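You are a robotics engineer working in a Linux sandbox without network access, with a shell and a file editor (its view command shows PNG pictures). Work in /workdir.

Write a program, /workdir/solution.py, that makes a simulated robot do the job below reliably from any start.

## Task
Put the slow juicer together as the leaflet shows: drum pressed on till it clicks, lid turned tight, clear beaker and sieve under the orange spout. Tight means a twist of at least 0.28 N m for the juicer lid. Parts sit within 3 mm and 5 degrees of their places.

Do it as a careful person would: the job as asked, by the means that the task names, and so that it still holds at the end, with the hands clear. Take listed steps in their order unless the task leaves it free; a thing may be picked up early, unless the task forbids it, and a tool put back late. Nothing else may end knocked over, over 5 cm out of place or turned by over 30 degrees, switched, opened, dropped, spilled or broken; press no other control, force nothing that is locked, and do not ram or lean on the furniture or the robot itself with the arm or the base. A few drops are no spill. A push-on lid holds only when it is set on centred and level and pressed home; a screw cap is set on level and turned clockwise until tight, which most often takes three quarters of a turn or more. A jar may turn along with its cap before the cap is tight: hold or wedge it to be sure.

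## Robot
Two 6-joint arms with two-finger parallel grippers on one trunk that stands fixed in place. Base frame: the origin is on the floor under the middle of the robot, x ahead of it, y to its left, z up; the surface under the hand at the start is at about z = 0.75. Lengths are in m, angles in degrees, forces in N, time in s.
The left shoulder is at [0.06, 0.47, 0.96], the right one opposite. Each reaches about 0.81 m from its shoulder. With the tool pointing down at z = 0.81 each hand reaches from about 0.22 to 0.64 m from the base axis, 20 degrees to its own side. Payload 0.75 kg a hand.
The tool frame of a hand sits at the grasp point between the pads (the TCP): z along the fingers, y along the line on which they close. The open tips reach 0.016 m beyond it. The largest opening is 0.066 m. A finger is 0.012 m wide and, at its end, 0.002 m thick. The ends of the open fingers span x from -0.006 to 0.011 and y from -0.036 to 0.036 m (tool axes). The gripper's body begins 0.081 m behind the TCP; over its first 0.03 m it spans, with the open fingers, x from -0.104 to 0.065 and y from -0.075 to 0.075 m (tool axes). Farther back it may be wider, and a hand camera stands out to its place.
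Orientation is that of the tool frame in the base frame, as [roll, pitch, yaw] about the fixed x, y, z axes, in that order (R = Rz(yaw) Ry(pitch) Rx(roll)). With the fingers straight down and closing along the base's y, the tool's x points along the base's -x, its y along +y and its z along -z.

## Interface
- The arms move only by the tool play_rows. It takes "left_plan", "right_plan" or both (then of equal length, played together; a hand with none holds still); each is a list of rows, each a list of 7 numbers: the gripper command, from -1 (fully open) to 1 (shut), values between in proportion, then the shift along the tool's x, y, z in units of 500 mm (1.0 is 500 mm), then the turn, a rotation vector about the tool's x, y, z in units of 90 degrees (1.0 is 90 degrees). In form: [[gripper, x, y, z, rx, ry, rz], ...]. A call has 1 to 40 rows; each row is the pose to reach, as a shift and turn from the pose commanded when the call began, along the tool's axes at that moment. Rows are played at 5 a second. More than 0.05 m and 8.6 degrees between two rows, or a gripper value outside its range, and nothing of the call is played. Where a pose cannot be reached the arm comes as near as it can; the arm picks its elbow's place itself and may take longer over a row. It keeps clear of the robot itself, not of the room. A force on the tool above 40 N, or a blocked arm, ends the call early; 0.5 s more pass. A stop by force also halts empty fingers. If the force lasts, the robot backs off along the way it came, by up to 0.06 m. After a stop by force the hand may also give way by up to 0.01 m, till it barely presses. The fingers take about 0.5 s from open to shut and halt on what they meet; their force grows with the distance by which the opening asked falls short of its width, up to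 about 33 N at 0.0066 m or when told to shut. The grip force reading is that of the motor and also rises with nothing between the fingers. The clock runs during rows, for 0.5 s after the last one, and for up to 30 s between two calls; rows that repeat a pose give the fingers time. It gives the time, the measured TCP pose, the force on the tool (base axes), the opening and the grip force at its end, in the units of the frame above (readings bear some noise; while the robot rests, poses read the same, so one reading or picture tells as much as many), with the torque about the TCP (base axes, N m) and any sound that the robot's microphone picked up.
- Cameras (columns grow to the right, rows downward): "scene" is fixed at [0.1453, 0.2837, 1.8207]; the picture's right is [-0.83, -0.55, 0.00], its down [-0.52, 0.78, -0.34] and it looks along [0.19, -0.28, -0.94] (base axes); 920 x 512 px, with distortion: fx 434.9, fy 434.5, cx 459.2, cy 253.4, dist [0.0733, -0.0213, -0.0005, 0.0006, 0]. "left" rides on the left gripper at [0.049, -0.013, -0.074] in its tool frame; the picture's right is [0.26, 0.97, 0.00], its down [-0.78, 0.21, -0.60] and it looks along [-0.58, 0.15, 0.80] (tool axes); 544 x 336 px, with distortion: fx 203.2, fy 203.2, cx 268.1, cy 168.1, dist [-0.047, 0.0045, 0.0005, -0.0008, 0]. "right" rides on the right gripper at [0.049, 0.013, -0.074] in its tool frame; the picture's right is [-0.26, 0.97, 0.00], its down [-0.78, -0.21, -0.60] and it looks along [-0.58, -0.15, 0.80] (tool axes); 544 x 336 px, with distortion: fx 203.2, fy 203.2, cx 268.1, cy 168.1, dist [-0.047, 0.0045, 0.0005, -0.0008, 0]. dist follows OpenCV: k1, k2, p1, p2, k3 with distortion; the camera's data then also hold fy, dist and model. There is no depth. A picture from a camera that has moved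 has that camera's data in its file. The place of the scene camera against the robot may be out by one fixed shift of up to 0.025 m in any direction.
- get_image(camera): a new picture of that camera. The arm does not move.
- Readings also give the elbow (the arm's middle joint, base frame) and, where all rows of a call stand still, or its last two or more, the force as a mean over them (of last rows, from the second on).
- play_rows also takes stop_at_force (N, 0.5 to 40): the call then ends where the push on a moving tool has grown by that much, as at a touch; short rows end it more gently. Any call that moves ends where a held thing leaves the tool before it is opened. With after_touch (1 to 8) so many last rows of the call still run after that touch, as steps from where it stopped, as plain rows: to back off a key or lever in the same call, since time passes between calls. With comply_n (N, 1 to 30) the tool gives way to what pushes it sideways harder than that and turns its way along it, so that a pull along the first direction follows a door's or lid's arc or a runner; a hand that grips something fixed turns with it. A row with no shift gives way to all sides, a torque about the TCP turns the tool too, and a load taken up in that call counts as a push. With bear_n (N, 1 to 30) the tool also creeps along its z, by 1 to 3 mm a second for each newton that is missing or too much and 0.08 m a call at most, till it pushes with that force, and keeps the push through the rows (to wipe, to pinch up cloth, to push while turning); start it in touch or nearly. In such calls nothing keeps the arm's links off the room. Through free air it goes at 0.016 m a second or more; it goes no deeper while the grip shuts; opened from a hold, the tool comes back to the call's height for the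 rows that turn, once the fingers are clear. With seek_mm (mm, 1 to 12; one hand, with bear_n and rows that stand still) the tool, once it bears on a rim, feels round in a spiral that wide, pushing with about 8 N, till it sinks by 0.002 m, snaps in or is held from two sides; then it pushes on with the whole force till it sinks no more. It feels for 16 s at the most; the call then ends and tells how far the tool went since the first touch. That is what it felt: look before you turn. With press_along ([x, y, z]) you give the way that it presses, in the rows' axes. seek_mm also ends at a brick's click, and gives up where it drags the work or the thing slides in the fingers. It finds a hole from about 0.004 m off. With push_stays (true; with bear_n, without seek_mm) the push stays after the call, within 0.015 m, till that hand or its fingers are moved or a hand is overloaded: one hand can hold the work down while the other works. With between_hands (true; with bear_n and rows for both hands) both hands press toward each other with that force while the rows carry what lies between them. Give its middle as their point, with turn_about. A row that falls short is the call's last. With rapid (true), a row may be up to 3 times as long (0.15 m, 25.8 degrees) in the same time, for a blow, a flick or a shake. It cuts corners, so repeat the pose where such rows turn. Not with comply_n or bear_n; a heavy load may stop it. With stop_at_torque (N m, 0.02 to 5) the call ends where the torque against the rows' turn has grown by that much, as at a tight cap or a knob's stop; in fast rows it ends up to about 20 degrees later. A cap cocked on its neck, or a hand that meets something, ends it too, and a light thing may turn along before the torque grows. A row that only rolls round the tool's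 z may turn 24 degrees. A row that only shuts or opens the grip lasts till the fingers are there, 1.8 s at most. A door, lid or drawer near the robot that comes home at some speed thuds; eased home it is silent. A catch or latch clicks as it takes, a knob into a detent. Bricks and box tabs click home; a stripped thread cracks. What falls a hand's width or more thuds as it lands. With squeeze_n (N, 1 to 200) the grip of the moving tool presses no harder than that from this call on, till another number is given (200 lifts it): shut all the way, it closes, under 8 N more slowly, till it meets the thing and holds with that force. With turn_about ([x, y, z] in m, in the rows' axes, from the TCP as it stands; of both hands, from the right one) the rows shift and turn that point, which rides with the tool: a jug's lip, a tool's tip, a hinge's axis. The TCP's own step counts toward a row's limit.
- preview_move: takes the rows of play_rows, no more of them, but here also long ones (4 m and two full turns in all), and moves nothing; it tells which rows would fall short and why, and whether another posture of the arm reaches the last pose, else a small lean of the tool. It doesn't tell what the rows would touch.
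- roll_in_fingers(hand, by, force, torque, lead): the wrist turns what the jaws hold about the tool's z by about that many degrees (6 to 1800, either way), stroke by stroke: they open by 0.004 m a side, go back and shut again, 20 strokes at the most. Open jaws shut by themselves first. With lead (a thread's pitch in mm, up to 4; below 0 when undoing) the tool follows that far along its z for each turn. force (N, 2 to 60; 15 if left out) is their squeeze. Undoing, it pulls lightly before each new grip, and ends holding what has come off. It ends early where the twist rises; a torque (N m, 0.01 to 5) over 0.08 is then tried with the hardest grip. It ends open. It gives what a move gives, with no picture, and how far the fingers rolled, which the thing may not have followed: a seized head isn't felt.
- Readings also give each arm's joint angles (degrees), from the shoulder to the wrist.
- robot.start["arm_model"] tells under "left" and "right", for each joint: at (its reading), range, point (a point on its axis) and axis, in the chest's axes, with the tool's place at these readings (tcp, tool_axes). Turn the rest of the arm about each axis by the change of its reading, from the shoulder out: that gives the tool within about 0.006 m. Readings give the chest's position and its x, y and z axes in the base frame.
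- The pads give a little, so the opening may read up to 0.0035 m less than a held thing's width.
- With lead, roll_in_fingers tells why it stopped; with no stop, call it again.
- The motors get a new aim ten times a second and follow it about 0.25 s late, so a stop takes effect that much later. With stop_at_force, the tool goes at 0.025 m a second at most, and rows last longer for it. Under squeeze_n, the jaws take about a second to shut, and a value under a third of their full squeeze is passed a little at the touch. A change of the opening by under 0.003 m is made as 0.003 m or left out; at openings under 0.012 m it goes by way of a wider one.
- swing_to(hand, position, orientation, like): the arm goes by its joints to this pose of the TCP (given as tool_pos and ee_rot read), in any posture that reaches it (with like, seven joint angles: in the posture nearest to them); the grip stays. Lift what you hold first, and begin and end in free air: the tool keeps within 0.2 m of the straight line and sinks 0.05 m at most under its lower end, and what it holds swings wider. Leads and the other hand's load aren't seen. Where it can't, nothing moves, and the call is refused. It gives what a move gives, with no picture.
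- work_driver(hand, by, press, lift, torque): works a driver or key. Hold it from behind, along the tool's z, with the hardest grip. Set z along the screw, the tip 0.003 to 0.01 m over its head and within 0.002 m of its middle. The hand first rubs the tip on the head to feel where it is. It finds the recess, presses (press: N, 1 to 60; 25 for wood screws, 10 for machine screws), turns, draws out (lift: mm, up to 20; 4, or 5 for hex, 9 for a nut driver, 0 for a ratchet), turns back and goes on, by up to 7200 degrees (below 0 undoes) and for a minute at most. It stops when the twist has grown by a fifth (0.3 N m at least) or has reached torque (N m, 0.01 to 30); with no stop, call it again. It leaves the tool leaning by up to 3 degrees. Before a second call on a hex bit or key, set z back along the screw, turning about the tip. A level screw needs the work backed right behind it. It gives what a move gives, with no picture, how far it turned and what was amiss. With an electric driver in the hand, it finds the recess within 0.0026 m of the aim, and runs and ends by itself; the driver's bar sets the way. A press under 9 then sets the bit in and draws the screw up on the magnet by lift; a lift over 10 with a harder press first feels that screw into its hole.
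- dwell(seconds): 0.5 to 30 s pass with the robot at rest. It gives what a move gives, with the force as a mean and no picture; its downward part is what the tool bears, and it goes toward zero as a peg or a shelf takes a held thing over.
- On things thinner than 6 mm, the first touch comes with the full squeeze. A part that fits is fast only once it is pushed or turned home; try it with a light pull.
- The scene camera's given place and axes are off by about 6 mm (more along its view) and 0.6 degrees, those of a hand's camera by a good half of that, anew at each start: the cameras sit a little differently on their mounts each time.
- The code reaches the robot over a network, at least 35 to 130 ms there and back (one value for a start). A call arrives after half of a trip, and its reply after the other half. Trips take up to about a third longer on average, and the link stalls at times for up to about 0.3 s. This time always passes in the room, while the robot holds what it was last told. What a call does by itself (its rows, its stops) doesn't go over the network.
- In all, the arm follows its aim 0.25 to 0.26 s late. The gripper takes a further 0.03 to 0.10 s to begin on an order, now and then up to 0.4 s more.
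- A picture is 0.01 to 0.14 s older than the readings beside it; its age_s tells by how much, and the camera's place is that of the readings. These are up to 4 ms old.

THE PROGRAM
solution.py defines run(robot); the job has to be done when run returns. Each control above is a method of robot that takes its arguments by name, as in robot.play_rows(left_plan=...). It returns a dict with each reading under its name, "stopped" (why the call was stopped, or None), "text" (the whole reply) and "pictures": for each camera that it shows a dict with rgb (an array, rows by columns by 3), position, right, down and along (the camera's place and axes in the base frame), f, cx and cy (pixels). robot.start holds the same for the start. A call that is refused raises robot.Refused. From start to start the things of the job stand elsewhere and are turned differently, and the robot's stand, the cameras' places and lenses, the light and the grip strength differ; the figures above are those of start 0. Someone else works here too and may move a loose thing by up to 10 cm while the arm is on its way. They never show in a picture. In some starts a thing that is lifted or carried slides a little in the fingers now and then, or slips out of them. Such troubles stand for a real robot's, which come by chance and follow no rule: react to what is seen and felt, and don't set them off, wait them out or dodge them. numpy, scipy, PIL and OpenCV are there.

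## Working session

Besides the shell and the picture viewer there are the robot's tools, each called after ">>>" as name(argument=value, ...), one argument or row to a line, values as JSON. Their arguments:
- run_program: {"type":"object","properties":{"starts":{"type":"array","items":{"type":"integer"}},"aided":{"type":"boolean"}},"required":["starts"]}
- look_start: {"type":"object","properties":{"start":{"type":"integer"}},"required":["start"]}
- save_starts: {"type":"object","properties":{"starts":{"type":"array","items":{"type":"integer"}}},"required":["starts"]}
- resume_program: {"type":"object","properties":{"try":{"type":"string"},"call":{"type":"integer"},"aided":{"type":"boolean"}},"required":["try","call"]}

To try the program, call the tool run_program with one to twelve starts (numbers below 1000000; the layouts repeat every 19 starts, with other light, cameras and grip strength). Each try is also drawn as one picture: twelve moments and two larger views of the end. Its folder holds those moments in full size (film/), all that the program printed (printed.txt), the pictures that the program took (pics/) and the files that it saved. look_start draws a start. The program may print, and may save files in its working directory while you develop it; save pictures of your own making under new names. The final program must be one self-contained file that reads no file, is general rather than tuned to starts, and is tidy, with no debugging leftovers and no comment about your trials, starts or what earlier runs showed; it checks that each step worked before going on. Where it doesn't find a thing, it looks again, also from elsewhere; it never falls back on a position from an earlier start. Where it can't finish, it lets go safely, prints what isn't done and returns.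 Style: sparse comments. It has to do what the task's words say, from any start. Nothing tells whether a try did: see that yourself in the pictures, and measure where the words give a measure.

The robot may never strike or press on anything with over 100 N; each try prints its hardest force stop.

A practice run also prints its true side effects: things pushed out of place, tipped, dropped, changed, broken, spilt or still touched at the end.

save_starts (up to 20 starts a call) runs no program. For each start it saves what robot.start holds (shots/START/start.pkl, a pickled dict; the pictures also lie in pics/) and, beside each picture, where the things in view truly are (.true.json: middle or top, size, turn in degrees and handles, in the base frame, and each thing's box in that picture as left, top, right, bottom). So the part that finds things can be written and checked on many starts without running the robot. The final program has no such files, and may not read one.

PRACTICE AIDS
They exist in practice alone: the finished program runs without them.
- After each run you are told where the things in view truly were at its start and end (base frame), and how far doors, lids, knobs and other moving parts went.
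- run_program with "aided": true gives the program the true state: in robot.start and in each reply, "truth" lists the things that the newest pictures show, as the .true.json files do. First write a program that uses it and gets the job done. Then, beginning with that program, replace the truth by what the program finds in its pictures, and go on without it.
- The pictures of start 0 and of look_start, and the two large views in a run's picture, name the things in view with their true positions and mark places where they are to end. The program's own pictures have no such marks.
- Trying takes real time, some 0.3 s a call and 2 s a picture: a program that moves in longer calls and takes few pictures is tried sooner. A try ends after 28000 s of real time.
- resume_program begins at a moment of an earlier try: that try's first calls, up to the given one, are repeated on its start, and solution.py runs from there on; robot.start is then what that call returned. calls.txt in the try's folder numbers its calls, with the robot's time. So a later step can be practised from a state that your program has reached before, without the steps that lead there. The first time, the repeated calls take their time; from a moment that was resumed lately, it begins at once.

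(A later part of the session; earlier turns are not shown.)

```bash
cd /workdir; wc -l src/*; cat src/80_job*
```

```text
   83 src/10_geometry.py
  106 src/20_shape.py
   53 src/25_parts.py
   71 src/30_view.py
  137 src/40_belief.py
  243 src/50_arm.py
   32 src/60_room.py
   84 src/70_search.py
   96 src/75_things.py
  593 src/80_job.py
 1498 total


# ---------------------------------------------------------------- the job

class Job:
    def __init__(self, robot):
        self.robot, self.belief = robot, Belief()
        self.arms = [Arm(robot, self.belief, name) for name in ('left', 'right')]
        self.trays, self.base, self.parts = juicer(self.belief)
        self.drum, self.seal, self.auger, self.lid = (self.parts[k] for k in (3, 4, 7, 8))
        self.things = [*self.trays, self.base, *self.parts]
        self.turned = 0

    # ---- moving

    def other(self, arm):
        return self.arms[arm is self.arms[0]]

    def nearer(self, point):
        return min(self.arms, key=lambda arm: norm(arm.shoulder - point))

    def posts(self, *without):
        """What stands about, with the table and the clutter behind the trays."""
        posts = [t.posts() for t in self.things if t.T is not None and t not in without]
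        for x, y, _ in (tray.place for tray in self.trays if tray.T is not None):
            posts += [[(x + .18, y + dy, .06, TABLE + .11), (x + .24, y + dy, .06, TABLE + .27)] for dy in (-.16, -.08, 0, .08, .16)]
        return np.vstack([*posts, [(0, 0, 9, TABLE - 5 * MM)]])

    def cloud(self, arm):
        points = hand_cloud(arm.width)
        return np.vstack([points, apply(arm.load.T, arm.load.cloud())]) if arm.load else points

    def travel(self, arm, goal):
        """Goes to the goal, over whatever stands in the way."""
        start, cloud, posts = arm.pose, self.cloud(arm), self.posts(arm.load)
        end, routes = arm.angles(goal), []
        if end is None:
            raise Trouble(f'the {arm.name} arm cannot reach')
        for height in min(start[2, 3], goal[2, 3]) + np.arange(0, .31, .025):
            tops = [arm.within_reach(shifted(T, max(height - T[2, 3], 0) * UP)) for T in (start, goal)]
            corners = [arm.joints.q, arm.angles(tops[0], arm.joints.q), arm.angles(tops[1], end), end]
            if any(q is None for q in corners):
                continue
            room = min(gaps(apply(arm.pose_at(q), cloud), posts).min() for q in np.linspace(*corners[1:3], 20))
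            routes.append((room, corners))
            if room > .025:
                break
        if not routes:
            raise Trouble(f'the {arm.name} arm finds no way')
        corners, path = max(routes, key=first)[1], []
        for a, b, pace in zip(corners, corners[1:], (.018, .028, .018)):
            d = gap(chain(a)[0], chain(b)[0])
            if norm(b - a) > .05:
                path += list(np.linspace(a, b, int(max(norm(d[:3]), norm(d[3:]) * .3) / pace) + 2)[1:])
        if path and not arm.follow(path):
            raise Trouble(f'the {arm.name} arm was held up')
        if not arm.synced:
            arm.jump(end)

    def vantage(self, arm, point, distance, slope, swing=0):
        """A pose from which the hand's camera sees the point just under the fingertips."""
        options, cloud, posts = [], hand_cloud(OPEN), self.posts()
        for more in range(0, 40, 5):
            for farther in np.arange(0, .13, .03):
                for aside in range(-60, 61, 15):
                    R = pointing(arm.heading(point) + swing + aside, slope + more - 23)
                    ray = R @ [-np.sin(17 * DEG), arm.side * .06, np.cos(17 * DEG)]
                    T = pose(point - ray * (distance + farther) - R @ arm.camera.T[:3, 3], R)
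                    options.append(((more / 15) ** 2 + (farther / .05) ** 2 + (aside / 30) ** 2, T))
        best = np.inf, None
        for cost, T in sorted(options, key=first):
            if cost < best[0]:
                cost += strain(arm.angles(T)) + 20 * crowding(apply(T, cloud), posts, .035)
                best = min(best, (cost, T), key=first)
        if best[1] is None:
            raise Trouble(f'the {arm.name} arm finds no place to look from')
        return best[1]

    def park(self, arm):
        if norm(arm.rest() - arm.joints.q) > 5:
            self.travel(arm, arm.pose_at(arm.rest()))

    def use(self, arm):
        self.park(self.other(arm))
        return arm

    # ---- seeing

    def assembly(self):
        return [self.base, *(part for part in self.parts if part.fitted)]

    def see(self, arm, thing, doubts, least, amid=False, margin=.05):
        """Fits the thing under each doubt about its pose in turn, keeps the best fit, and tells whether the share
        least of its edges was found. With amid, the assembly is fitted along with it and has to show."""
        assembly = self.assembly() if amid else []
        things = [thing, *(other for other in assembly if other is not thing)]
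        view, start, trials = arm.look(), self.belief.state(), []
        for k, doubt in enumerate(doubts):
            self.belief.restore(start)
            self.belief.loosen(thing, doubt)
            shares = self.belief.fit(view, arm.camera, things)
            trials.append((shares[0] - margin * k, dict(zip(things, shares)), self.belief.state()))
        merit, shares, state = max(trials, key=first)
        astray = amid and max(map(shares.get, assembly)) < (.26 if thing is self.lid else .4)
        self.belief.restore(state if merit > least and not astray else start)
        if astray:
            raise Astray('the base is not where it was')
        return merit > least

    def chart(self, arm):
        view = arm.look()
        self.belief.fit(view, arm.camera, arm.fingers, .3)
        return Chart(view, [(finger.shape, finger.world()) for finger in arm.fingers])

    def locate(self, thing):
        """Finds a tray or the base on its stretch of the table, looking from one place after the other."""
        y = dict(zip((*self.trays, self.base), (.33, -.33, 0)))[thing]
        places, turns = grid((.2, y - .25), (.75, y + .25), TABLE, 4 * MM), [turn('z', a) for a in range(-45, 46, 3)]
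        things, slope = (self.assembly(), 45) if thing is self.base else ([thing], 15)
        for x, aside, steeper in ((.45, -.01, 0), (.52, .07, 10), (.37, -.08, 5), (.45, .01, 15)):
            point = np.array([x, y + aside, TABLE])
            arm = min(self.arms, key=lambda arm: (bool(arm.load), norm(arm.shoulder - point)))
            self.use(arm).opening = OPEN
            self.travel(arm, self.vantage(arm, point, .45, slope + steeper))
            chart, before = self.chart(arm), self.belief.state()
            for _, T in candidates([chart], thing, places, turns, 3):
                self.belief.put(thing, T, spread(25, .5, .1, 5))
                if self.belief.fit(chart.view, arm.camera, things, .4)[0] > .4:
                    return
                self.belief.restore(before)
        raise Trouble(f'the {thing.name} was not found')

    def floor(self, places):
        """The places, each at the height of what bears it."""
        places = places * [1, 1, 0] + TABLE * UP
        for thing, size, height in ((self.trays[0], (.1, .145), 4), (self.trays[1], (.1, .145), 4), (self.base, (.06, .135), 12)):
            places[(abs(apply(inv(thing.world()), places)[:, :2]) < size).all(1), 2] += height * MM
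        return places

    def survey(self, arm, middle, size):
        """Looks for the missing parts about a point, from three sides. Gives (score, part, pose, against what)."""
        mark, charts = min((*self.trays, self.base), key=lambda thing: norm(thing.place - middle)), []
        self.use(arm).opening = OPEN
        for aside, distance, slope, swing in ((0, .31, 15, 0), (.05, .27, 35, 15), (-.05, .27, 40, -35)):
            self.travel(arm, self.vantage(arm, middle + [-.02, arm.side * aside, .02], distance, slope, arm.side * swing))
            chart = self.chart(arm)
            self.belief.fit(chart.view, arm.camera, [mark], .22)
            charts.append((chart, inv(mark.world()) @ chart.view.T))
        for chart, T in charts:
            chart.view.T = mark.world() @ T
        places, found = self.floor(grid(middle[:2] - size, middle[:2] + size, 0)), []
        for part in self.missing():
            turns = [turn('z', angle) for angle in range(0, 360, 6 if part.keyed else 360)]
            found += [(score, part, inv(mark.world()) @ T, mark)
                      for score, T in candidates([chart for chart, _ in charts], part, places, turns)]
        return found

    def adopt(self, found):
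        """Takes the best sighting of each missing part whose place nothing else has."""
        for score, part, T, mark in sorted(found, key=first, reverse=True):
            taken = np.vstack([t.posts()[0] for t in (self.base, *self.parts) if t.T is not None])
            room = norm(taken[:, :2] - (mark.world() @ T)[:2, 3], axis=1) - taken[:, 2]
            if score > .27 and part.T is None and room.min() > .7 * part.bulk[0, 2]:
                self.belief.put(part, T, spread(2.5, .7, .3, 4), mark)
                self.belief.attach(part, None)

    def missing(self):
        return [part for part in self.parts if part.T is None]

    def find_all(self):
        for arm in self.arms:
            arm.jump(arm.rest())
        for thing in (*self.trays, self.base):
            self.locate(thing)
        self.adopt([item for arm, tray in zip(self.arms, self.trays) for item in self.survey(arm, tray.place, (.115, .16))])

    def seek(self, part):
        """Looks for a part where it last was, then all about the trays and the base."""
        spots = [] if part.last is None else [np.array([*part.last[:2], TABLE])]
        spots += [thing.place + [0, dy, 0] for thing in (*self.trays, self.base) for dy in (-.09, .09)]
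        for spot in spots:
            self.adopt(self.survey(self.nearer(spot), spot, (.17, .17)))
            if part.T is not None:
                return
        raise Trouble('it was not found')

    # ---- the base

    def view_base(self, arm):
        self.use(arm).opening = OPEN
        for slope, swing in ((45, 0), (55, -30)):
            self.travel(arm, self.vantage(arm, self.base.place + .06 * UP, .22, slope, arm.side * swing))
            self.see(arm, self.base, (spread(1, .1, .05, .5), spread(10, .1, .05, 6)), .4, amid=True)

    def pull(self, arm, goal):
        """Pinches the front of the base's collar and slides the base to the goal."""
        base, options = self.base, []
        for swing in range(60, 91, 5):
            for tilt in range(30, 66, 5):
                R = pointing(bearing(base.world()[:3, 0]) - arm.side * swing, tilt)
                T = pose(.107 * UP - arm.side * .0457 * R[:, 1] - R @ PINCH, R)
                cost = sum(strain(arm.angles(shifted(T, p))) for p in (base.place + .02 * UP, goal))
                options.append((3 * cost + (90 - swing) / 25 + (tilt - 30) / 25, T))
        hold = min(options, key=first)[1]
        arm.opening = 24 * MM
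        self.travel(arm, drawn_back(shifted(hold, base.place), .045))
        self.see(arm, base, (spread(.5, .1, .05, .3), spread(8, .1, .05, 5)), .4, amid=True)
        arm.glide(shifted(hold, base.place), pace=.006)
        arm.settle(shifted(hold, base.place), 1.5 * MM, 3)
        arm.grip(0, 5)
        self.belief.attach(base, arm.hand)
        start, way, lead = shifted(arm.pose, 3 * MM * UP), goal - base.place, np.zeros(3)
        shares = [0, 0, 0, *np.linspace(0, 1, int(norm(way) / .025) + 2), 1]
        for before, share in zip(shares, shares[1:]):
            path = [arm.angles(shifted(start, s * way + lead), arm.joints.q) for s in np.linspace(before, share, 5)[[1, 2, 3, 4, 4]]]
            if arm.width < 2 * MM or lean(base.world()) > 8 or any(q is None for q in path):
                break
            if not arm.play([q + arm.lag.lead(q, 0) for q in path]):
                break
            lead = np.clip(lead + (start[:3, 3] + share * way - arm.pose[:3, 3]) * [.6, .6, 1.2], -.03, .03)
            self.see(arm, base, [spread(1, 1, 1, 1)], .3)
        self.belief.attach(base, None)
        arm.glide(shifted(arm.pose, -3 * MM * UP), free=False)
        arm.grip(24 * MM)
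        self.belief.put(base, level(base.world(), TABLE), spread(4, .3, .1, 3))
        arm.glide(arm.within_reach(drawn_back(arm.pose, .05)))

    def bring_base(self):
        """Draws the base, while it is bare, forward between the trays, till both hands can work over it."""
        for _ in range(7):
            try:
                arm = self.nearer(self.base.place)
                self.view_base(arm)
                middle = np.mean([tray.place for tray in self.trays], axis=0)
                easy = arm.shoulder[0] + np.sqrt(max(.565 ** 2 - (abs(arm.shoulder[1]) + abs(middle[1])) ** 2, .25 ** 2))
                goal = np.array([max(middle[0] - .035, easy), middle[1], TABLE])
                if self.base.place[0] < goal[0] + .018 or self.parts[0].fitted:
                    return self.view_base(self.other(arm))
                self.pull(arm, goal)
            except Trouble as trouble:
                print(f'Base: {trouble}; looking again.')
                self.locate(self.base)
        raise Trouble('the base could not be brought within reach')

    # ---- holding

    def stance(self, arm, part, T, tilt, side, lift, headings, posts):
        """The cost of holding the part at T with each heading."""
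        costs, cloud = [], hand_cloud(part.opening)
        for heading in headings:
            hand = part.grasp(T, heading, tilt, side)
            cost = max(strain(arm.angles(hand)), strain(arm.angles(shifted(hand, lift * UP))))
            if cost < np.inf:
                cost += 4 * crowding(apply(hand, cloud), posts, .016) + ((heading - arm.heading(T[:3, 3])) / 70) ** 2
            costs.append(cost)
        return np.array(costs)

    def choose(self, arm, part):
        """The cost, tilt, wall and the two headings with which the arm best takes the part to its seat."""
        headings, options = np.arange(-130, 61, 10) * arm.side, []
        here, there, posts = part.world(), part.goal(), self.posts(part)
        about = self.posts(part, self.drum, self.base) if part is self.seal else posts
        for tilt in range(part.tilts[0], part.tilts[1] + 1, 5):
            for side in (1, -1) if part.reach else (0,):
                twist = bearing(there[:3, 0]) - bearing(here[:3, 0]) if part.keyed else 0
                take = self.stance(arm, part, here, tilt, side, .03, headings - twist, posts)
                give = self.stance(arm, part, there, tilt, side, part.entry + .012, headings, about)
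                i, j = (np.argmin(take + give),) * 2 if part.keyed else (np.argmin(take), np.argmin(give))
                options.append((take[i] + give[j] + (tilt - part.tilts[0]) / 15, tilt, side, headings[i] - twist, headings[j]))
        return min(options)

    def carrying(self, arm, T, heading=None):
        """The hand's pose that gives the held part the pose T, turned about its axis to suit a heading."""
< truncated 31 characters >.T)
        return hand if heading is None else T @ pose(R=turn('z', heading - facing(hand))) @ inv(arm.load.T)

    def close(self, arm, part):
        arm.grip(0, 6 if part.squeeze > 10 else 14, squeeze_n=part.squeeze)
        if not part.width - 8 * MM < arm.width < part.width + 3 * MM:
            raise Trouble('the fingers did not close on it')

    def open(self, arm, opening):
        if arm.load:
            self.belief.attach(arm.load, None)
        arm.load = None
        arm.grip(min(opening, OPEN), squeeze_n=200)

    def fetch(self, part, lenience):
        (cost, tilt, side, heading, goal_heading), arm = min(((self.choose(a, part), a) for a in self.arms), key=first)
        if cost == np.inf:
            raise Trouble('it is out of reach')
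        part.heading = None if part.keyed else goal_heading

        def grasp(back=0.0):
            return drawn_back(part.grasp(part.world(), heading, tilt, side), back)

        def approach(back):
            """Looks from there, and again for as long as the part is not where it was thought to be."""
            for _ in range(3):
                if norm(gap(arm.pose, grasp(back))[:3]) > 4 * MM:
                    arm.glide(grasp(back))
                before = part.place
                if not self.see(arm, part, (spread(.5, .3, .2, 1), spread(7, .3, .2, 8)), part.plain - lenience):
                    break
                if norm(part.place - before) < 5 * MM:
                    return
            part.lose()
            raise Trouble('it is not where it was')

        self.use(arm).opening = OPEN
        self.travel(arm, grasp(.075))
        approach(.075)
        arm.opening = part.opening
        clearance = (part.height - part.hold + 14 * MM) / np.cos(tilt * DEG)
        approach(clearance)
        arm.settle(grasp(clearance - 3 * MM), 1 * MM, 3)
        arm.glide(grasp(), pace=.005)
        arm.settle(grasp(), 1 * MM, 3)
        self.close(arm, part)
        arm.load = part
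        self.belief.attach(part, arm.hand)
        if part is self.seal:
            part.shape = Squashed(SEAL, part.T[1, :3], arm.width / (34 * MM))
        arm.glide(arm.within_reach(shifted(arm.pose, .025 * UP)), pace=.005)
        self.belief.loosen(part, spread(1, .7, 1.5, 1.5))
        self.watch(arm, amid=False)
        return arm

    def watch(self, arm, amid=True):
        """Sees how the part lies in the fingers, and against the assembly."""
        if not (self.see(arm, arm.load, (spread(.4, .4, .5, .5), spread(3, 3, 5, 4)), .3, amid)
                or self.see(arm, arm.load, [spread(6, 6, 12, 10)], arm.load.plain)):
            raise Trouble('it is not seen in the fingers')

    def put_down(self, arm):
        """Stands what the hand holds on a free spot of its tray."""
        part, tray = arm.load, self.trays[self.arms.index(arm)]
        self.see(arm, part, (spread(.4, .4, .5, .5), spread(4, 4, 8, 6)), part.plain)
        cloud, posts, options = self.cloud(arm), self.posts(part), []
        for spot in apply(tray.world(), grid((-.06, -.1), (.061, .101), 4 * MM, .02)):
            for swing in (-50, -25, 0, 25, 50):
                T = self.carrying(arm, pose(spot), arm.heading(spot) + swing)
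                options.append((strain(arm.angles(T)) + 10 * crowding(apply(T, cloud), posts, .03) + abs(swing) / 100, T))
        T = min(options, key=first)[1]
        self.travel(arm, arm.within_reach(shifted(T, .03 * UP)))
        arm.glide(shifted(T, 3 * MM * UP), pace=.005, free=False)
        self.open(arm, part.opening)
        arm.glide(arm.within_reach(drawn_back(arm.pose, part.height - part.hold + .03)), pace=.006)
        part.lose()

    # ---- fitting

    def over_seat(self, arm, height):
        return self.carrying(arm, arm.load.goal(height), arm.load.heading)

    def deepest(self, arm):
        """How near to its seat a part that is held inside the drum comes before the fingers meet the rim."""
        cloud = hand_cloud(arm.load.width + 6 * MM)
        for height in np.arange(2, 40) * MM:
            points = apply(inv(self.drum.world()) @ self.over_seat(arm, height), cloud)
            if (norm(points[points[:, 2] < self.drum.height + 3 * MM, :2], axis=1) < 40.5 * MM).all():
                break
        return height

    def lower(self, arm, part):
        """Carries the part over its seat and brings it down; where it catches, it is lifted and aimed anew."""
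        self.belief.loosen(self.base, spread(.7, .05, .02, .4))
        self.travel(arm, arm.within_reach(drawn_back(self.over_seat(arm, part.entry + .012), .02)))
        self.watch(arm)
        end = self.deepest(arm) if part is self.seal else part.rest + part.drop
        start = max(part.gate, end) + 5 * MM
        if part.entry > start:
            arm.glide(self.over_seat(arm, part.entry + .008), pace=.006)
            self.watch(arm)
            arm.settle(self.over_seat(arm, part.entry + .004), 1.2 * MM, 3)
        for _ in range(4):
            self.descend(arm, start)
            self.watch(arm)
            arm.settle(self.over_seat(arm, start - 1 * MM), .7 * MM, 4)
            if not self.descend(arm, end):
                self.wiggle(arm)
                self.descend(arm, end)
            self.watch(arm)
            _, above, leaning = part.offset()
            if above < max(end, part.rest) + 3 * MM and leaning < 5:
                break
            start = max(above, end) + 6 * MM
        else:
            raise Trouble('it catches on its way down')
        if part.drop > 0:
            arm.settle(self.over_seat(arm, end), .9 * MM, 5)

    def descend(self, arm, end):
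        """Goes to a height over the seat in short steps, and tells whether the part got there."""
        part = arm.load
        start = part.offset()[1]
        for height in np.linspace(start, end, int(abs(start - end) / .007) + 2)[1:]:
            arm.glide(self.over_seat(arm, height), pace=.003, free=height > part.gate + 3 * MM)
            if part.offset()[1] > height + 4.5 * MM:
                break
        return part.offset()[1] < max(end, part.rest) + 2.5 * MM

    def wiggle(self, arm):
        """Bears lightly on whatever the part has caught on, while circling and twisting it."""
        part, path = arm.load, []
        height = part.offset()[1] - 3 * MM
        axis, hand = part.goal(height), self.over_seat(arm, height)
        for k in range(17):
            aside = turn('z', 45 * k)[:, 0] * min(1 + k / 5, 3, 16 - k) * MM
            path.append(axis @ pose(aside, turn('z', 0 if part.keyed else 7 * np.sin(k / 8 * np.pi))) @ inv(axis) @ hand)
        arm.glide(*path, pace=.006, free=False)

    def leave(self, arm, part):
        self.open(arm, part.width + (9 if part is self.seal else 14) * MM)
        part.lose()
        arm.glide(arm.within_reach(drawn_back(arm.pose, part.height - part.hold + .03)), pace=.006)
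        arm.grip(OPEN, 2)

    def seated(self, arm, part, swings, lenience):
        """Whether the part is seen to sit in its place: from where the hand is (None), or from these sides.
        If it does not, it is left where it was seen, or lost."""
        doubts, seen = (spread(.3, .3, .3, .3), spread(3, 5, 5, 4), spread(5, 12, 12, 8)), None
        for swing in swings:
            if swing is not None:
                self.use(arm).opening = OPEN
                self.travel(arm, self.vantage(arm, apply(part.goal(), part.height / 2 * UP), .17, 35, arm.side * swing))
            self.belief.put(part, pose(part.seat + part.rest * UP), spread(1, .7, .7, 2), part.host)
            if self.see(arm, part, doubts, part.plain - .04 - lenience, amid=True, margin=.1):
                if part.sits():
                    return True
                seen = part.T
            part.T = seen
        if seen is not None:
            self.belief.attach(part, None)
        return False

    def press(self, part, opening, contact, forces=()):
        """Comes down on the top of a part in its seat, with the fingers' point that lies contact beyond the TCP,
        and pushes with one force after the other till it clicks."""
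        arm = self.use(self.nearer(self.base.place))

        def at(height, tilt):
            R = pointing(arm.heading(self.base.place), tilt)
            return pose(part.goal(part.height + height)[:3, 3] - R @ [PINCH[0], 0, contact], R)

        tilt = min(range(5, 26, 5), key=lambda t: strain(arm.angles(at(.03, t))) + t / 40)
        arm.opening = opening
        self.travel(arm, arm.within_reach(at(.055, tilt)))
        self.see(arm, self.base, [spread(.5, .05, .02, .3)], .3, amid=True)
        arm.settle(at(.026, tilt), 1.2 * MM)
        arm.glide(at(0, tilt), pace=.003, free=False)
        q = arm.joints.q
        for force in forces:
            if self.clicked() or not arm.push(-force * UP, q) or arm.force[2] > 37:
                break
        arm.glide(at(.02, tilt), arm.within_reach(at(.05, tilt)), pace=.006, free=False)

    def clicked(self):
        return any(arm.snaps for arm in self.arms)

    def click(self):
        """Wedges the open fingers into the drum's mouth and pushes it home."""
        self.press(self.drum, OPEN, 0, range(15, 71, 5))
        if not self.clicked():
            raise Trouble('it did not click')

    def screw(self):
        """Turns the lid clockwise, stroke by stroke, till the twist is well over what is asked."""
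        lid, options = self.lid, []
        for arm in self.arms:
            for tilt in range(35, 56, 5):
                headings = [h for h in arm.heading(lid.place) + np.arange(-45, 46, 5)
                            if strain(arm.angles(lid.grasp(lid.goal(), h, tilt, 0))) < 1]
                options.append((len(headings) - tilt / 5 - 30 * norm(arm.pose[:3, 3] - lid.place), arm, tilt, headings))
        _, arm, tilt, headings = max(options, key=first)
        if len(headings) < 4:
            raise Trouble('it is out of reach')
        self.use(arm).opening = OPEN
        self.travel(arm, arm.within_reach(drawn_back(lid.grasp(lid.world(), headings[-1], tilt, 0), .05)))
        while self.turned < 720:
            self.see(arm, lid, [spread(.3, 1, .3, .3)], .3, amid=True)
            arm.glide(lid.grasp(lid.world(), headings[-1], tilt, 0), pace=.006)
            arm.settle(lid.grasp(lid.world(), headings[-1], tilt, 0), 1 * MM, 3)
            self.close(arm, lid)
            start = arm.pose
            twist = self.stroke(arm, headings[-1] - headings[0])
            if twist and self.turned < 45:
                arm.glide(start, pace=.004, free=False)
                arm.load, lid.fitted, self.turned = lid, False, 0
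                self.belief.attach(lid, arm.hand)
                raise Trouble('it jams')
            arm.glide(arm.pose, free=False)
            self.open(arm, OPEN)
            if twist:
                arm.glide(arm.within_reach(drawn_back(arm.pose, .05)), pace=.006)
                self.belief.put(lid, pose(lid.seat), spread(.4, .7, .4, 1), lid.host)
                return print(f'The lid is tight: {twist:.2f} N m after {self.turned:.0f} degrees.')
            arm.glide(*(lid.grasp(lid.world(), h, tilt, 0) for h in headings[::2]), pace=.02)
        raise Trouble('it does not come tight')

    def stroke(self, arm, span):
        """Turns the gripped lid by up to span, in smaller steps as it stiffens; gives the twist if it came tight."""
        axis, twists, angle = pose(self.lid.place), [0, 0], 0
        hold = inv(axis) @ arm.pose
        while angle < span - 2:
            pace = min(7.5 if twists[-1] < .24 else 3.5, span - angle)
            axis[2, 3] = arm.pose[2, 3] - hold[2, 3] - 2 * MM
            path = [arm.angles(axis @ pose(R=turn('z', -angle - share * pace)) @ hold, arm.joints.q) for share in (.4, .8, 1, 1, 1)]
            if any(q is None for q in path):
                break
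            way = np.sign(path[-1] - path[0]) * (abs(path[-1] - path[0]) > pace / 40)
            if not arm.play([q + arm.lag.lead(q, way) for q in path]):
                raise Trouble('the turn was cut short')
            angle, self.turned = angle + pace, self.turned + pace
            twists.append((arm.torque + np.cross(arm.pose[:3, 3] - axis[:3, 3], arm.force))[2])
            if twists[-1] > .7 or min(twists[-3:]) > .52:
                return twists[-1]
        return None

    # ---- the whole

    def set_in(self, part, lenience):
        if part.by_seat():
            if part is self.seal:
                self.press(part, 23 * MM, PINCH[2])
            if self.seated(self.nearer(self.base.place), part, (0, -40), lenience):
                return
        if part.T is None:
            self.seek(part)
        arm = self.fetch(part, lenience)
        self.lower(arm, part)
        self.leave(arm, part)
        if not self.seated(arm, part, (None, -40), lenience):
            raise Trouble('it does not sit in its place')

    def recover(self, trouble):
        """Frees the hands after a trouble, and finds the base anew if it has been moved."""
        for arm in self.arms:
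            if not arm.load and arm.opening < OPEN:
                self.open(arm, arm.width + 14 * MM)
            if arm.pose[2, 3] < 1.05:
                arm.glide(arm.within_reach(shifted(drawn_back(arm.pose, 0 if arm.load else .03), .03 * UP)), pace=.006)
        if isinstance(trouble, Astray):
            self.locate(self.base)
        for arm in self.arms:
            if arm.load:
                self.put_down(self.use(arm))
        if isinstance(trouble, Astray):
            self.bring_base()

    def mount(self, part):
        trouble = None
        for attempt in range(8):
            try:
                if trouble:
                    self.recover(trouble)
                if not part.fitted:
                    self.set_in(part, .02 * attempt)
                    part.fitted = True
                if part is self.drum:
                    self.click()
                if part is self.lid:
                    self.screw()
                return
            except (Trouble, self.robot.Refused) as error:
                trouble = error
                print(f'{part.name.capitalize()}: {trouble}.')
        part.fitted = False
        raise Trouble(f'the {part.name} could not be fitted')

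    def work(self):
        self.find_all()
        self.bring_base()
        for part in self.parts:
            self.mount(part)

    def withdraw(self):
        """Puts down what is held and takes the hands clear."""
        for action, argument in ((self.recover, None), *((self.park, arm) for arm in self.arms)):
            try:
                action(argument)
            except Exception as trouble:
                print(f'While withdrawing: {trouble}.')


def run(robot):
    job = Job(robot)
    try:
        job.work()
        print('The juicer is put together.')
    except Exception as trouble:
        print(f'Stopped: {trouble}. Not fitted: ' + ', '.join(part.name for part in job.parts if not part.fitted) + '.')
    job.withdraw()
```

```bash
cd /workdir; cat src/10* src/20* src/25* src/30*
```

```text
"""Puts the slow juicer together with two soft arms, guided by edge models of its parts."""
import re
from operator import itemgetter

import cv2
import numpy as np
from scipy.spatial import ConvexHull
from scipy.spatial.transform import Rotation

MM, DEG = 0.001, np.pi / 180
TABLE = 0.75
UP = np.array([0.0, 0.0, 1.0])
norm, first = np.linalg.norm, itemgetter(0)


# ---------------------------------------------------------------- poses

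def pose(p=(0, 0, 0), R=np.eye(3)):
    T = np.eye(4)
    T[:3, :3], T[:3, 3] = R, p
    return T


def turn(axis, degrees):
    c, s, R = np.cos(degrees * DEG), np.sin(degrees * DEG), np.eye(3)
    i, j = {'x': (1, 2), 'y': (2, 0), 'z': (0, 1)}[axis]
    R[i, i], R[i, j], R[j, i], R[j, j] = c, -s, s, c
    return R


def apply(T, X):
    return np.asarray(X) @ T[:3, :3].T + T[:3, 3]


def inv(T):
    return pose(-T[:3, :3].T @ T[:3, 3], T[:3, :3].T)


def step(d):
    """The pose of a shift and a rotation vector."""
    return pose(d[:3], Rotation.from_rotvec(d[3:]).as_matrix())


def gap(A, B):
    """The shift and rotation vector that lead from A to B, in A's axes."""
    D = inv(A) @ B
    return np.r_[D[:3, 3], Rotation.from_matrix(D[:3, :3]).as_rotvec()]


def adjoint(T):
    A = np.zeros((6, 6))
    A[:3, :3] = A[3:, 3:] = T[:3, :3]
    A[:3, 3:] = np.cross(T[:3, 3], T[:3, :3].T).T
    return A


def shifted(T, d):
    return pose(T[:3, 3] + d, T[:3, :3])


def spread(side, along, tilt, spin):
    """Standard deviations of a pose, given in mm and degrees."""
    return np.r_[np.array([side, side, along]) * MM, np.array([tilt, tilt, spin]) * DEG]


def lean(T):
    return np.arccos(np.clip(T[2, 2], -1, 1)) / DEG


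def bearing(v):
    return np.arctan2(v[1], v[0]) / DEG


def level(T, z):
    return pose([*T[:2, 3], z], turn('z', bearing(T[:3, 0])))


def drawn_back(T, distance):
    return shifted(T, -distance * T[:3, 2])


def facing(T):
    return bearing(np.cross(T[:3, 1], UP))


# ---------------------------------------------------------------- shapes (mm, from the middle of the foot)

STEP, DARK, ORANGE, TEAL = range(4)


def ring(r, z, kind=STEP, at=(0, 0), span=(0, 360), face=0):
    """A circular edge; with face 1 (-1) only where its wall turns to (from) the eye."""
    count = int(np.clip(r * (span[1] - span[0]) * DEG / 2, 8, 80))
    a = (span[0] + (span[1] - span[0]) * (np.arange(count) + .5) / count) * DEG
    out = np.c_[np.cos(a), np.sin(a), 0 * a]
    return r * out + [*at, z], np.cross(UP, out), face * out, kind


def line(a, b, kind=STEP, face=(0, 0, 0)):
    a, b = np.array(a, float), np.array(b, float)
    count = int(np.clip(norm(b - a) / 2, 3, 40))
    share = (np.arange(count)[:, None] + .5) / count
    return a + (b - a) * share, np.tile((b - a) / norm(b - a), (count, 1)), np.tile(face, (count, 1)), kind


def outline(x, y, r, z, kind=STEP, face=0):
    """The edges of a rectangle with rounded corners."""
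    edges = []
    for quarter in range(4):
        R, (a, b) = turn('z', 90 * quarter), (y, x) if quarter % 2 else (x, y)
        edges.append(line(R @ [a, r - b, z], R @ [a, b - r, z], kind, face * R[:, 0]))
        edges.append(ring(r, z, kind, (R @ [a - r, b - r, 0])[:2], (90 * quarter, 90 * quarter + 90), face))
    return edges


def box(xs, ys, zs):
    return np.array([(x, y, z) for x in xs for y in ys for z in zs], float)


class Shape:
    """Edges, round walls whose outline shows, and the round and flat bodies that hide what lies behind."""

    def __init__(self, edges, walls=(), solids=(), blocks=()):
        self.points = np.vstack([e[0] for e in edges]) * MM
        self.tangents = np.vstack([e[1] for e in edges])
        self.faces = np.vstack([e[2] for e in edges])
        self.kinds = np.concatenate([np.full(len(e[0]), e[3]) for e in edges])
        self.groups = np.concatenate([np.full(len(e[0]), g) for g, e in enumerate(edges)])
        rows = []
        for g, (r0, z0, r1, z1) in enumerate(walls):
            points, tangents, _, _ = line((r0, 0, z0), (r1, 0, z1))
            rows += [(p[0] * MM, p[2] * MM, t[0], t[2], len(edges) + g) for p, t in zip(points, tangents)]
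        self.walls = np.array(rows).reshape(-1, 5)
        self.cones = np.array([(*a, *b) for s in solids for a, b in zip(s, s[1:])], float).reshape(-1, 4) * MM
        self.cones[:, 3] += 1e-6 * (self.cones[:, 3] == self.cones[:, 1])
        self.blocks = [ConvexHull(np.array(b) * MM).equations for b in blocks]
        extent = np.vstack([self.points] + [np.array(b) * MM for b in blocks])
        self.middle = (extent.min(0) + extent.max(0)) / 2
        self.radius = norm(extent - self.middle, axis=1).max() + 5 * MM

    def edges(self, eye):
        """Points, tangents, kinds (below 0: not to be seen) and groups of the edges, as seen from eye."""
        turned = ((eye - self.points) * self.faces).sum(1) < 0
        parts = [(self.points, self.tangents, np.where(turned, -1, self.kinds), self.groups)]
        r, z, dr, dz, group = self.walls.T
        cos = (dz * r - dr * (z - eye[2])) / (dz * np.hypot(*eye[:2]) + 1e-12)
        for side in (1, -1):
            a = np.arctan2(eye[1], eye[0]) + side * np.arccos(np.clip(cos, -1, 1))
            parts.append((np.c_[r * np.cos(a), r * np.sin(a), z], np.c_[dr * np.cos(a), dr * np.sin(a), dz] * side,
                          np.where(abs(cos) < .9, STEP, -1), group.astype(int)))
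        return [np.concatenate(column) for column in zip(*parts)]

    def hides(self, eye, X):
        """Which of the points X this body hides from eye."""
        hidden = np.zeros(len(X), bool)
        length = norm(X - eye, axis=1)
        near = norm(np.cross(X - eye, self.middle - eye), axis=1) < self.radius * length
        if not near.any():
            return hidden
        ray, end, hit = X[near] - eye, 1 - 1.5 * MM / length[near], False
        r0, z0, r1, z1 = self.cones.T[:, :, None]
        slope = (r1 - r0) / (z1 - z0)
        start, grow = r0 - .3 * MM + slope * (eye[2] - z0), slope * ray[:, 2]
        a, b = (ray[:, :2] ** 2).sum(1) - grow ** 2, ray[:, :2] @ eye[:2] - start * grow
        square = b * b - a * (eye[:2] @ eye[:2] - start ** 2)
        for side in (1, -1):
            t = (side * np.sqrt(np.maximum(square, 0)) - b) / a
            z = eye[2] + t * ray[:, 2]
            hit = hit | ((square > 0) & (t > 0) & (t < end) & ((z - z0) * (z - z1) < 0)).any(0)
        for planes in self.blocks:
            rate = ray @ planes[:, :3].T + 1e-12
            t = -(planes[:, :3] @ eye + planes[:, 3] + .2 * MM) / rate
            hit = hit | (np.where(rate < 0, t, 0).max(1) < np.minimum(np.where(rate > 0, t, 1).min(1), end))
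        hidden[near] = hit
        return hidden


class Squashed:
    """A shape that is pressed to a share of its size along one way."""

    def __init__(self, shape, way, share):
        self.shape, (self.forth, self.back) = shape, (np.eye(3) + (s - 1) * np.outer(way, way) for s in (share, 1 / share))

    def edges(self, eye):
        points, tangents, kinds, groups = self.shape.edges(eye @ self.back)
        return points @ self.forth, tangents @ self.forth, kinds, groups

    def hides(self, eye, X):
        return self.shape.hides(eye @ self.back, X @ self.back)


def finger(side):
    flip = np.array([1, side, 1])
    edges = [((8.7, .1, 16), (-1.1, 0, 15.8)), ((9.2, .4, 13.3), (18.8, 6.2, -38)), ((-2, .25, 13.3), (-23.1, 6, -46.2)),
             ((8.4, 1.3, 17), (12.6, 10, -3.3)), ((.5, 2.4, -7.2), (-12.8, 6.1, -44.2)), ((3.2, 2.3, -6), (10.4, 6.2, -43))]
    blade = [(8.7, .1, 16), (-1.1, 0, 15.8), (8.7, 2, 16), (-1.1, 2, 15.8), (18.8, 6.2, -38), (17.5, 19, -23.6),
             (-32.5, 8.6, -73), (-32.5, 22, -73), (15, 8.6, -62), (18, 26, -42)]
    root = [(15.5 + 12.5 * np.cos(a), y, -49.5 + 12.5 * np.sin(a)) for a in np.arange(12) * 30 * DEG for y in (7.5, 28.5)]
    return Shape([line(a * flip, b * flip) for a, b in edges],
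                 blocks=[blade * flip, root * flip, box((-30, 20), (8.6, 28), (-58, -85)) * flip])


FINGERS = {side: finger(side) for side in (1, -1)}
TRAY = Shape(outline(105.2, 150.2, 13.6, 10.3, TEAL, -1) + outline(104.7, 149.8, 13.6, 3.9, TEAL, 1))
BASE = Shape(outline(59.4, 134.4, 22.2, 11.4, face=-1) + outline(59.4, 134.4, 22.2, 2.8, face=1)
             + [ring(53.8, 12.3, face=1)]
             + [ring(r, z, span=span, face=face) for span in ((-65, 65), (115, 245))
                for r, z, face in ((47.7, 109.5, -1), (43.7, 109.5, 1), (47.7, 100.3, 1), (43.7, 100.3, -1))]
             + [ring(r, 16.3, at=(0, y)) for r in (31.5, 31.5) for y in (95.3, -95.3)],
             [(54.2, 14, 49.7, 97), (5.8, 104, 5.8, 124)], [[(53.5, 12), (49, 99), (0, 99)]],
             [box((-56, 56), (-128, 128), (2, 10))])
CLEAR = Shape([ring(29.5, 64), ring(27.4, 64), ring(29.2, 0, face=1)]
              + [ring(29.6, z, ORANGE) for z in (52.9, 36.8, 20.8)], [(29.6, 3, 29.6, 61)])
BLACK = Shape([ring(29.2, 64), ring(27, 64), ring(29.1, 1.4)], [(29.2, 3, 29.2, 61)],
              [[(0, 3), (27.3, 3), (27.3, 63), (29, 63), (29, 0)]])
SIEVE = Shape([ring(29.3, 31.1), ring(24.9, 31.1), ring(23.4, 14.4, face=-1), ring(16.9, 3.2, face=-1),
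               ring(29.2, 21.2, face=1)], [], [[(0, 1), (19, 1), (23, 14), (25, 30), (29, 30), (25, 16), (20, 0)]])
SEAL = Shape([ring(17, 9.9), ring(10.1, 9.9), ring(17, 0.8), ring(10.1, 0.8)], [(17, 1, 17, 9)],
             [[(10.3, 0), (10.3, 9.3), (16.8, 9.3), (16.8, 0)]])
DRUM = Shape([ring(42.5, 50.2), ring(43.1, 36.9, DARK), ring(43.1, 22.8, DARK), ring(43.2, 1.5, face=1),
              ring(41.1, 0.4, face=-1), ring(7.7, 14)]
             + [line((x, -46, z), (x, -81.7, z)) for x in (-12.9, 12.9) for z in (0.6, 19.5)]
             + [line((x, -81.7, 0.6), (x, -81.7, 19.5)) for x in (-12.9, 12.9)]
             + [line((-6.6, y, 16.7), (6.6, y, 16.7)) for y in (83.8, 76.7)]
             + [line((x, y, 1), (x, y, 16.7)) for x in (-6.6, 6.6) for y in (83.8, 76.7)],
             [(42.9, 3, 42.9, 47)], [], [box((-12, 12), (-79, -43), (1.5, 18.5)), box((-8, 8), (80, 84), (2, 13))])
CAGE = Shape([ring(r, z) for r in (37.4, 34.6) for z in (55, 43.7)]
             + [ring(r, z) for r in (37.6, 34.1) for z in (6.7, 0.1)], [],
             [[(35, low), (35, high), (37, high), (37, low)] for low, high in ((43.5, 54.5), (.5, 5.5))])
STRAINER = Shape([ring(32.9, 64.8), ring(28.9, 64.9), ring(27.6, 51.8, face=-1), ring(31.5, 52.5, face=1),
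                  ring(24.1, 11), ring(22.3, 0.4, face=1)], [(24.1, 10, 30, 48)],
                 [[(20, 0), (29.3, 51), (29.3, 64), (32.5, 64), (31.5, 51), (29.5, 50), (22, 0)]])
AUGER = Shape([ring(6.9, 67.5), ring(18.7, 43.4), ring(21.9, 34), ring(16.1, 0.2, face=1)],
              [(6.8, 57, 6.8, 66), (8.8, 52, 18.3, 44)], [[(0, 67), (6.5, 67), (6.5, 54), (19, 42), (15, 0)]])
LID = Shape([ring(21.7, 84.8), ring(22.8, 38, face=1), ring(40.1, 37.9), ring(46.4, 31, face=-1),
             ring(47.6, 1.5, face=1), ring(46.7, 8.2, face=1)], [(23, 44, 23, 81), (47, 10, 47, 28)],
            [[(21.5, 42), (21.5, 83)]])
CONE = Shape([ring(31, 34), ring(28.8, 33.9), ring(16.8, 15.1), ring(16.9, 0.5), ring(30.9, 24.4, face=1),
              ring(19.4, 1.3, face=1)], [(30.9, 25, 30.9, 33)],
             [[(17, 0), (17, 13.5), (29.2, 25), (29.2, 33), (30.7, 33), (30.7, 24), (19, 12), (19, 0)]])
PUSHER = Shape([ring(13.3, 70.4, face=-1), ring(20.5, 39.8), ring(15.9, 1.2)], [(13.8, 48, 13.8, 67), (15.3, 2, 15.3, 32)],
               [[(0, 68.5), (13.5, 68.5), (13.5, 45), (20, 39), (15.5, 35), (15.5, 0)]])


# ---------------------------------------------------------------- pictures

class View:
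    """A picture, with its lens and the camera's pose T."""
    CHANNELS = np.array([[.33, .7, -.35], [.45, -.7, -.35], [.22, 0, .7]], np.float32)

    def __init__(self, picture):
        self.rgb = np.asarray(picture['rgb'])
        self.image = cv2.GaussianBlur(self.rgb.astype(np.float32), (0, 0), .6) @ self.CHANNELS
        self.focus = np.array([picture['f'], picture.get('fy', picture['f'])])
        self.centre = np.array([picture['cx'], picture['cy']])
        self.distortion = picture.get('dist', np.zeros(5))
        self.size = np.array(self.rgb.shape[1::-1])
        axes = np.c_[picture['right'], picture['down'], picture['along']]
        self.T = self.told = pose(picture['position'], Rotation.from_matrix(axes).as_matrix())

    def project(self, X):
        x = apply(inv(self.T), X)
        flat = x[..., :2] / np.maximum(x[..., 2:], MM)
        r = np.minimum((flat ** 2).sum(-1, keepdims=True), 4)
        k1, k2, p1, p2 = self.distortion[:4]
        return self.centre + self.focus * (flat * (1 + k1 * r + k2 * r * r + 2 * flat @ [[p2], [p1]]) + r * [p2, p1])

    def rays(self, uv):
        flat = ((uv - self.centre) / self.focus)[:, None]
        flat = cv2.undistortPoints(flat, np.eye(3), np.array(self.distortion, float))[:, 0]
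        return np.c_[flat, np.ones(len(flat))] @ self.T[:3, :3].T

    def inside(self, uv, margin=3):
        return ((uv > margin) & (uv < self.size - 1 - margin)).all(-1)

    def trace(self, shape, T, bodies, spacing=3):
        """The edge points of a shape that no body hides: index, place, pixel, normal, kind and group."""
        eye = self.T[:3, 3]
        points, tangents, kinds, groups = shape.edges(apply(inv(T), eye))
        X = apply(T, points)
        uv = self.project(X)
        i = np.flatnonzero((kinds >= 0) & self.inside(uv) & ((X - eye) @ self.T[:3, 2] > .02))
        i = i[np.unique(np.c_[groups[i], uv[i] // spacing], axis=0, return_index=True)[1]]
        for body, place in bodies:
            back = inv(place)
            i = i[~body.hides(apply(back, eye), apply(back, X[i]))]
        normals = (self.project(X[i] + .1 * MM * tangents[i] @ T[:3, :3].T) - uv[i])[:, ::-1] * [1, -1]
        return i, X[i], uv[i], normals / norm(normals, axis=1, keepdims=True), kinds[i], groups[i]

    def lever(self, X, normals):
        """Pixels along the normals for each unit of a twist about the origin."""
        uv = self.project(X)
        rate = np.stack([((self.project(X + 1e-5 * e) - uv) * normals).sum(1) for e in np.eye(3)], 1) / 1e-5
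        return np.c_[rate, np.cross(X, rate)]

    def marks(self, uv, normals, kinds, reach):
        """Offsets and strengths of the likeliest edges along each normal."""
        offsets = np.arange(-reach - 2, reach + 2.1, .5)
        spots = uv[:, None] + offsets[:, None] * normals[:, None]
        aside = normals[:, None, ::-1] * [1.2, -1.2]
        strip = sum(cv2.remap(self.image, (spots + k * aside).astype(np.float32), None, cv2.INTER_LINEAR,
                              borderMode=cv2.BORDER_REPLICATE) for k in (-1, 0, 1)) / 3
        flanks = (strip[:, :-6] + strip[:, 6:]) / 2
        rise, dip = strip[:, 4:-2] - strip[:, 2:-4], flanks - strip[:, 3:-3]
        tint = strip[..., 1] / (strip[..., 0] + 20)
        teal = abs(tint[:, 4:-2] - tint[:, 2:-4]) * (flanks[..., 0] + 20)
        signal = np.choose(kinds[:, None], [norm(rise, axis=2), dip[..., 0], dip @ [.15, -1, .6], teal])
        a, b, c = signal[:, :-2], signal[:, 1:-1], signal[:, 2:]
        places = offsets[4:-4] + np.clip(.25 * (a - c) / np.minimum(a - 2 * b + c, -1e-6), -.5, .5)
        power = (b / (25 + flanks[:, 1:-1, 0]) ** .7) ** 2
        strengths = np.where((b > a) & (b >= c) & (b > 0), power / (power + .13 ** 2), 0)
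        best = np.argsort(-strengths, axis=1)[:, :int(np.clip(reach * .8, 3, 10))]
        return np.take_along_axis(places, best, 1), np.take_along_axis(strengths, best, 1)
```

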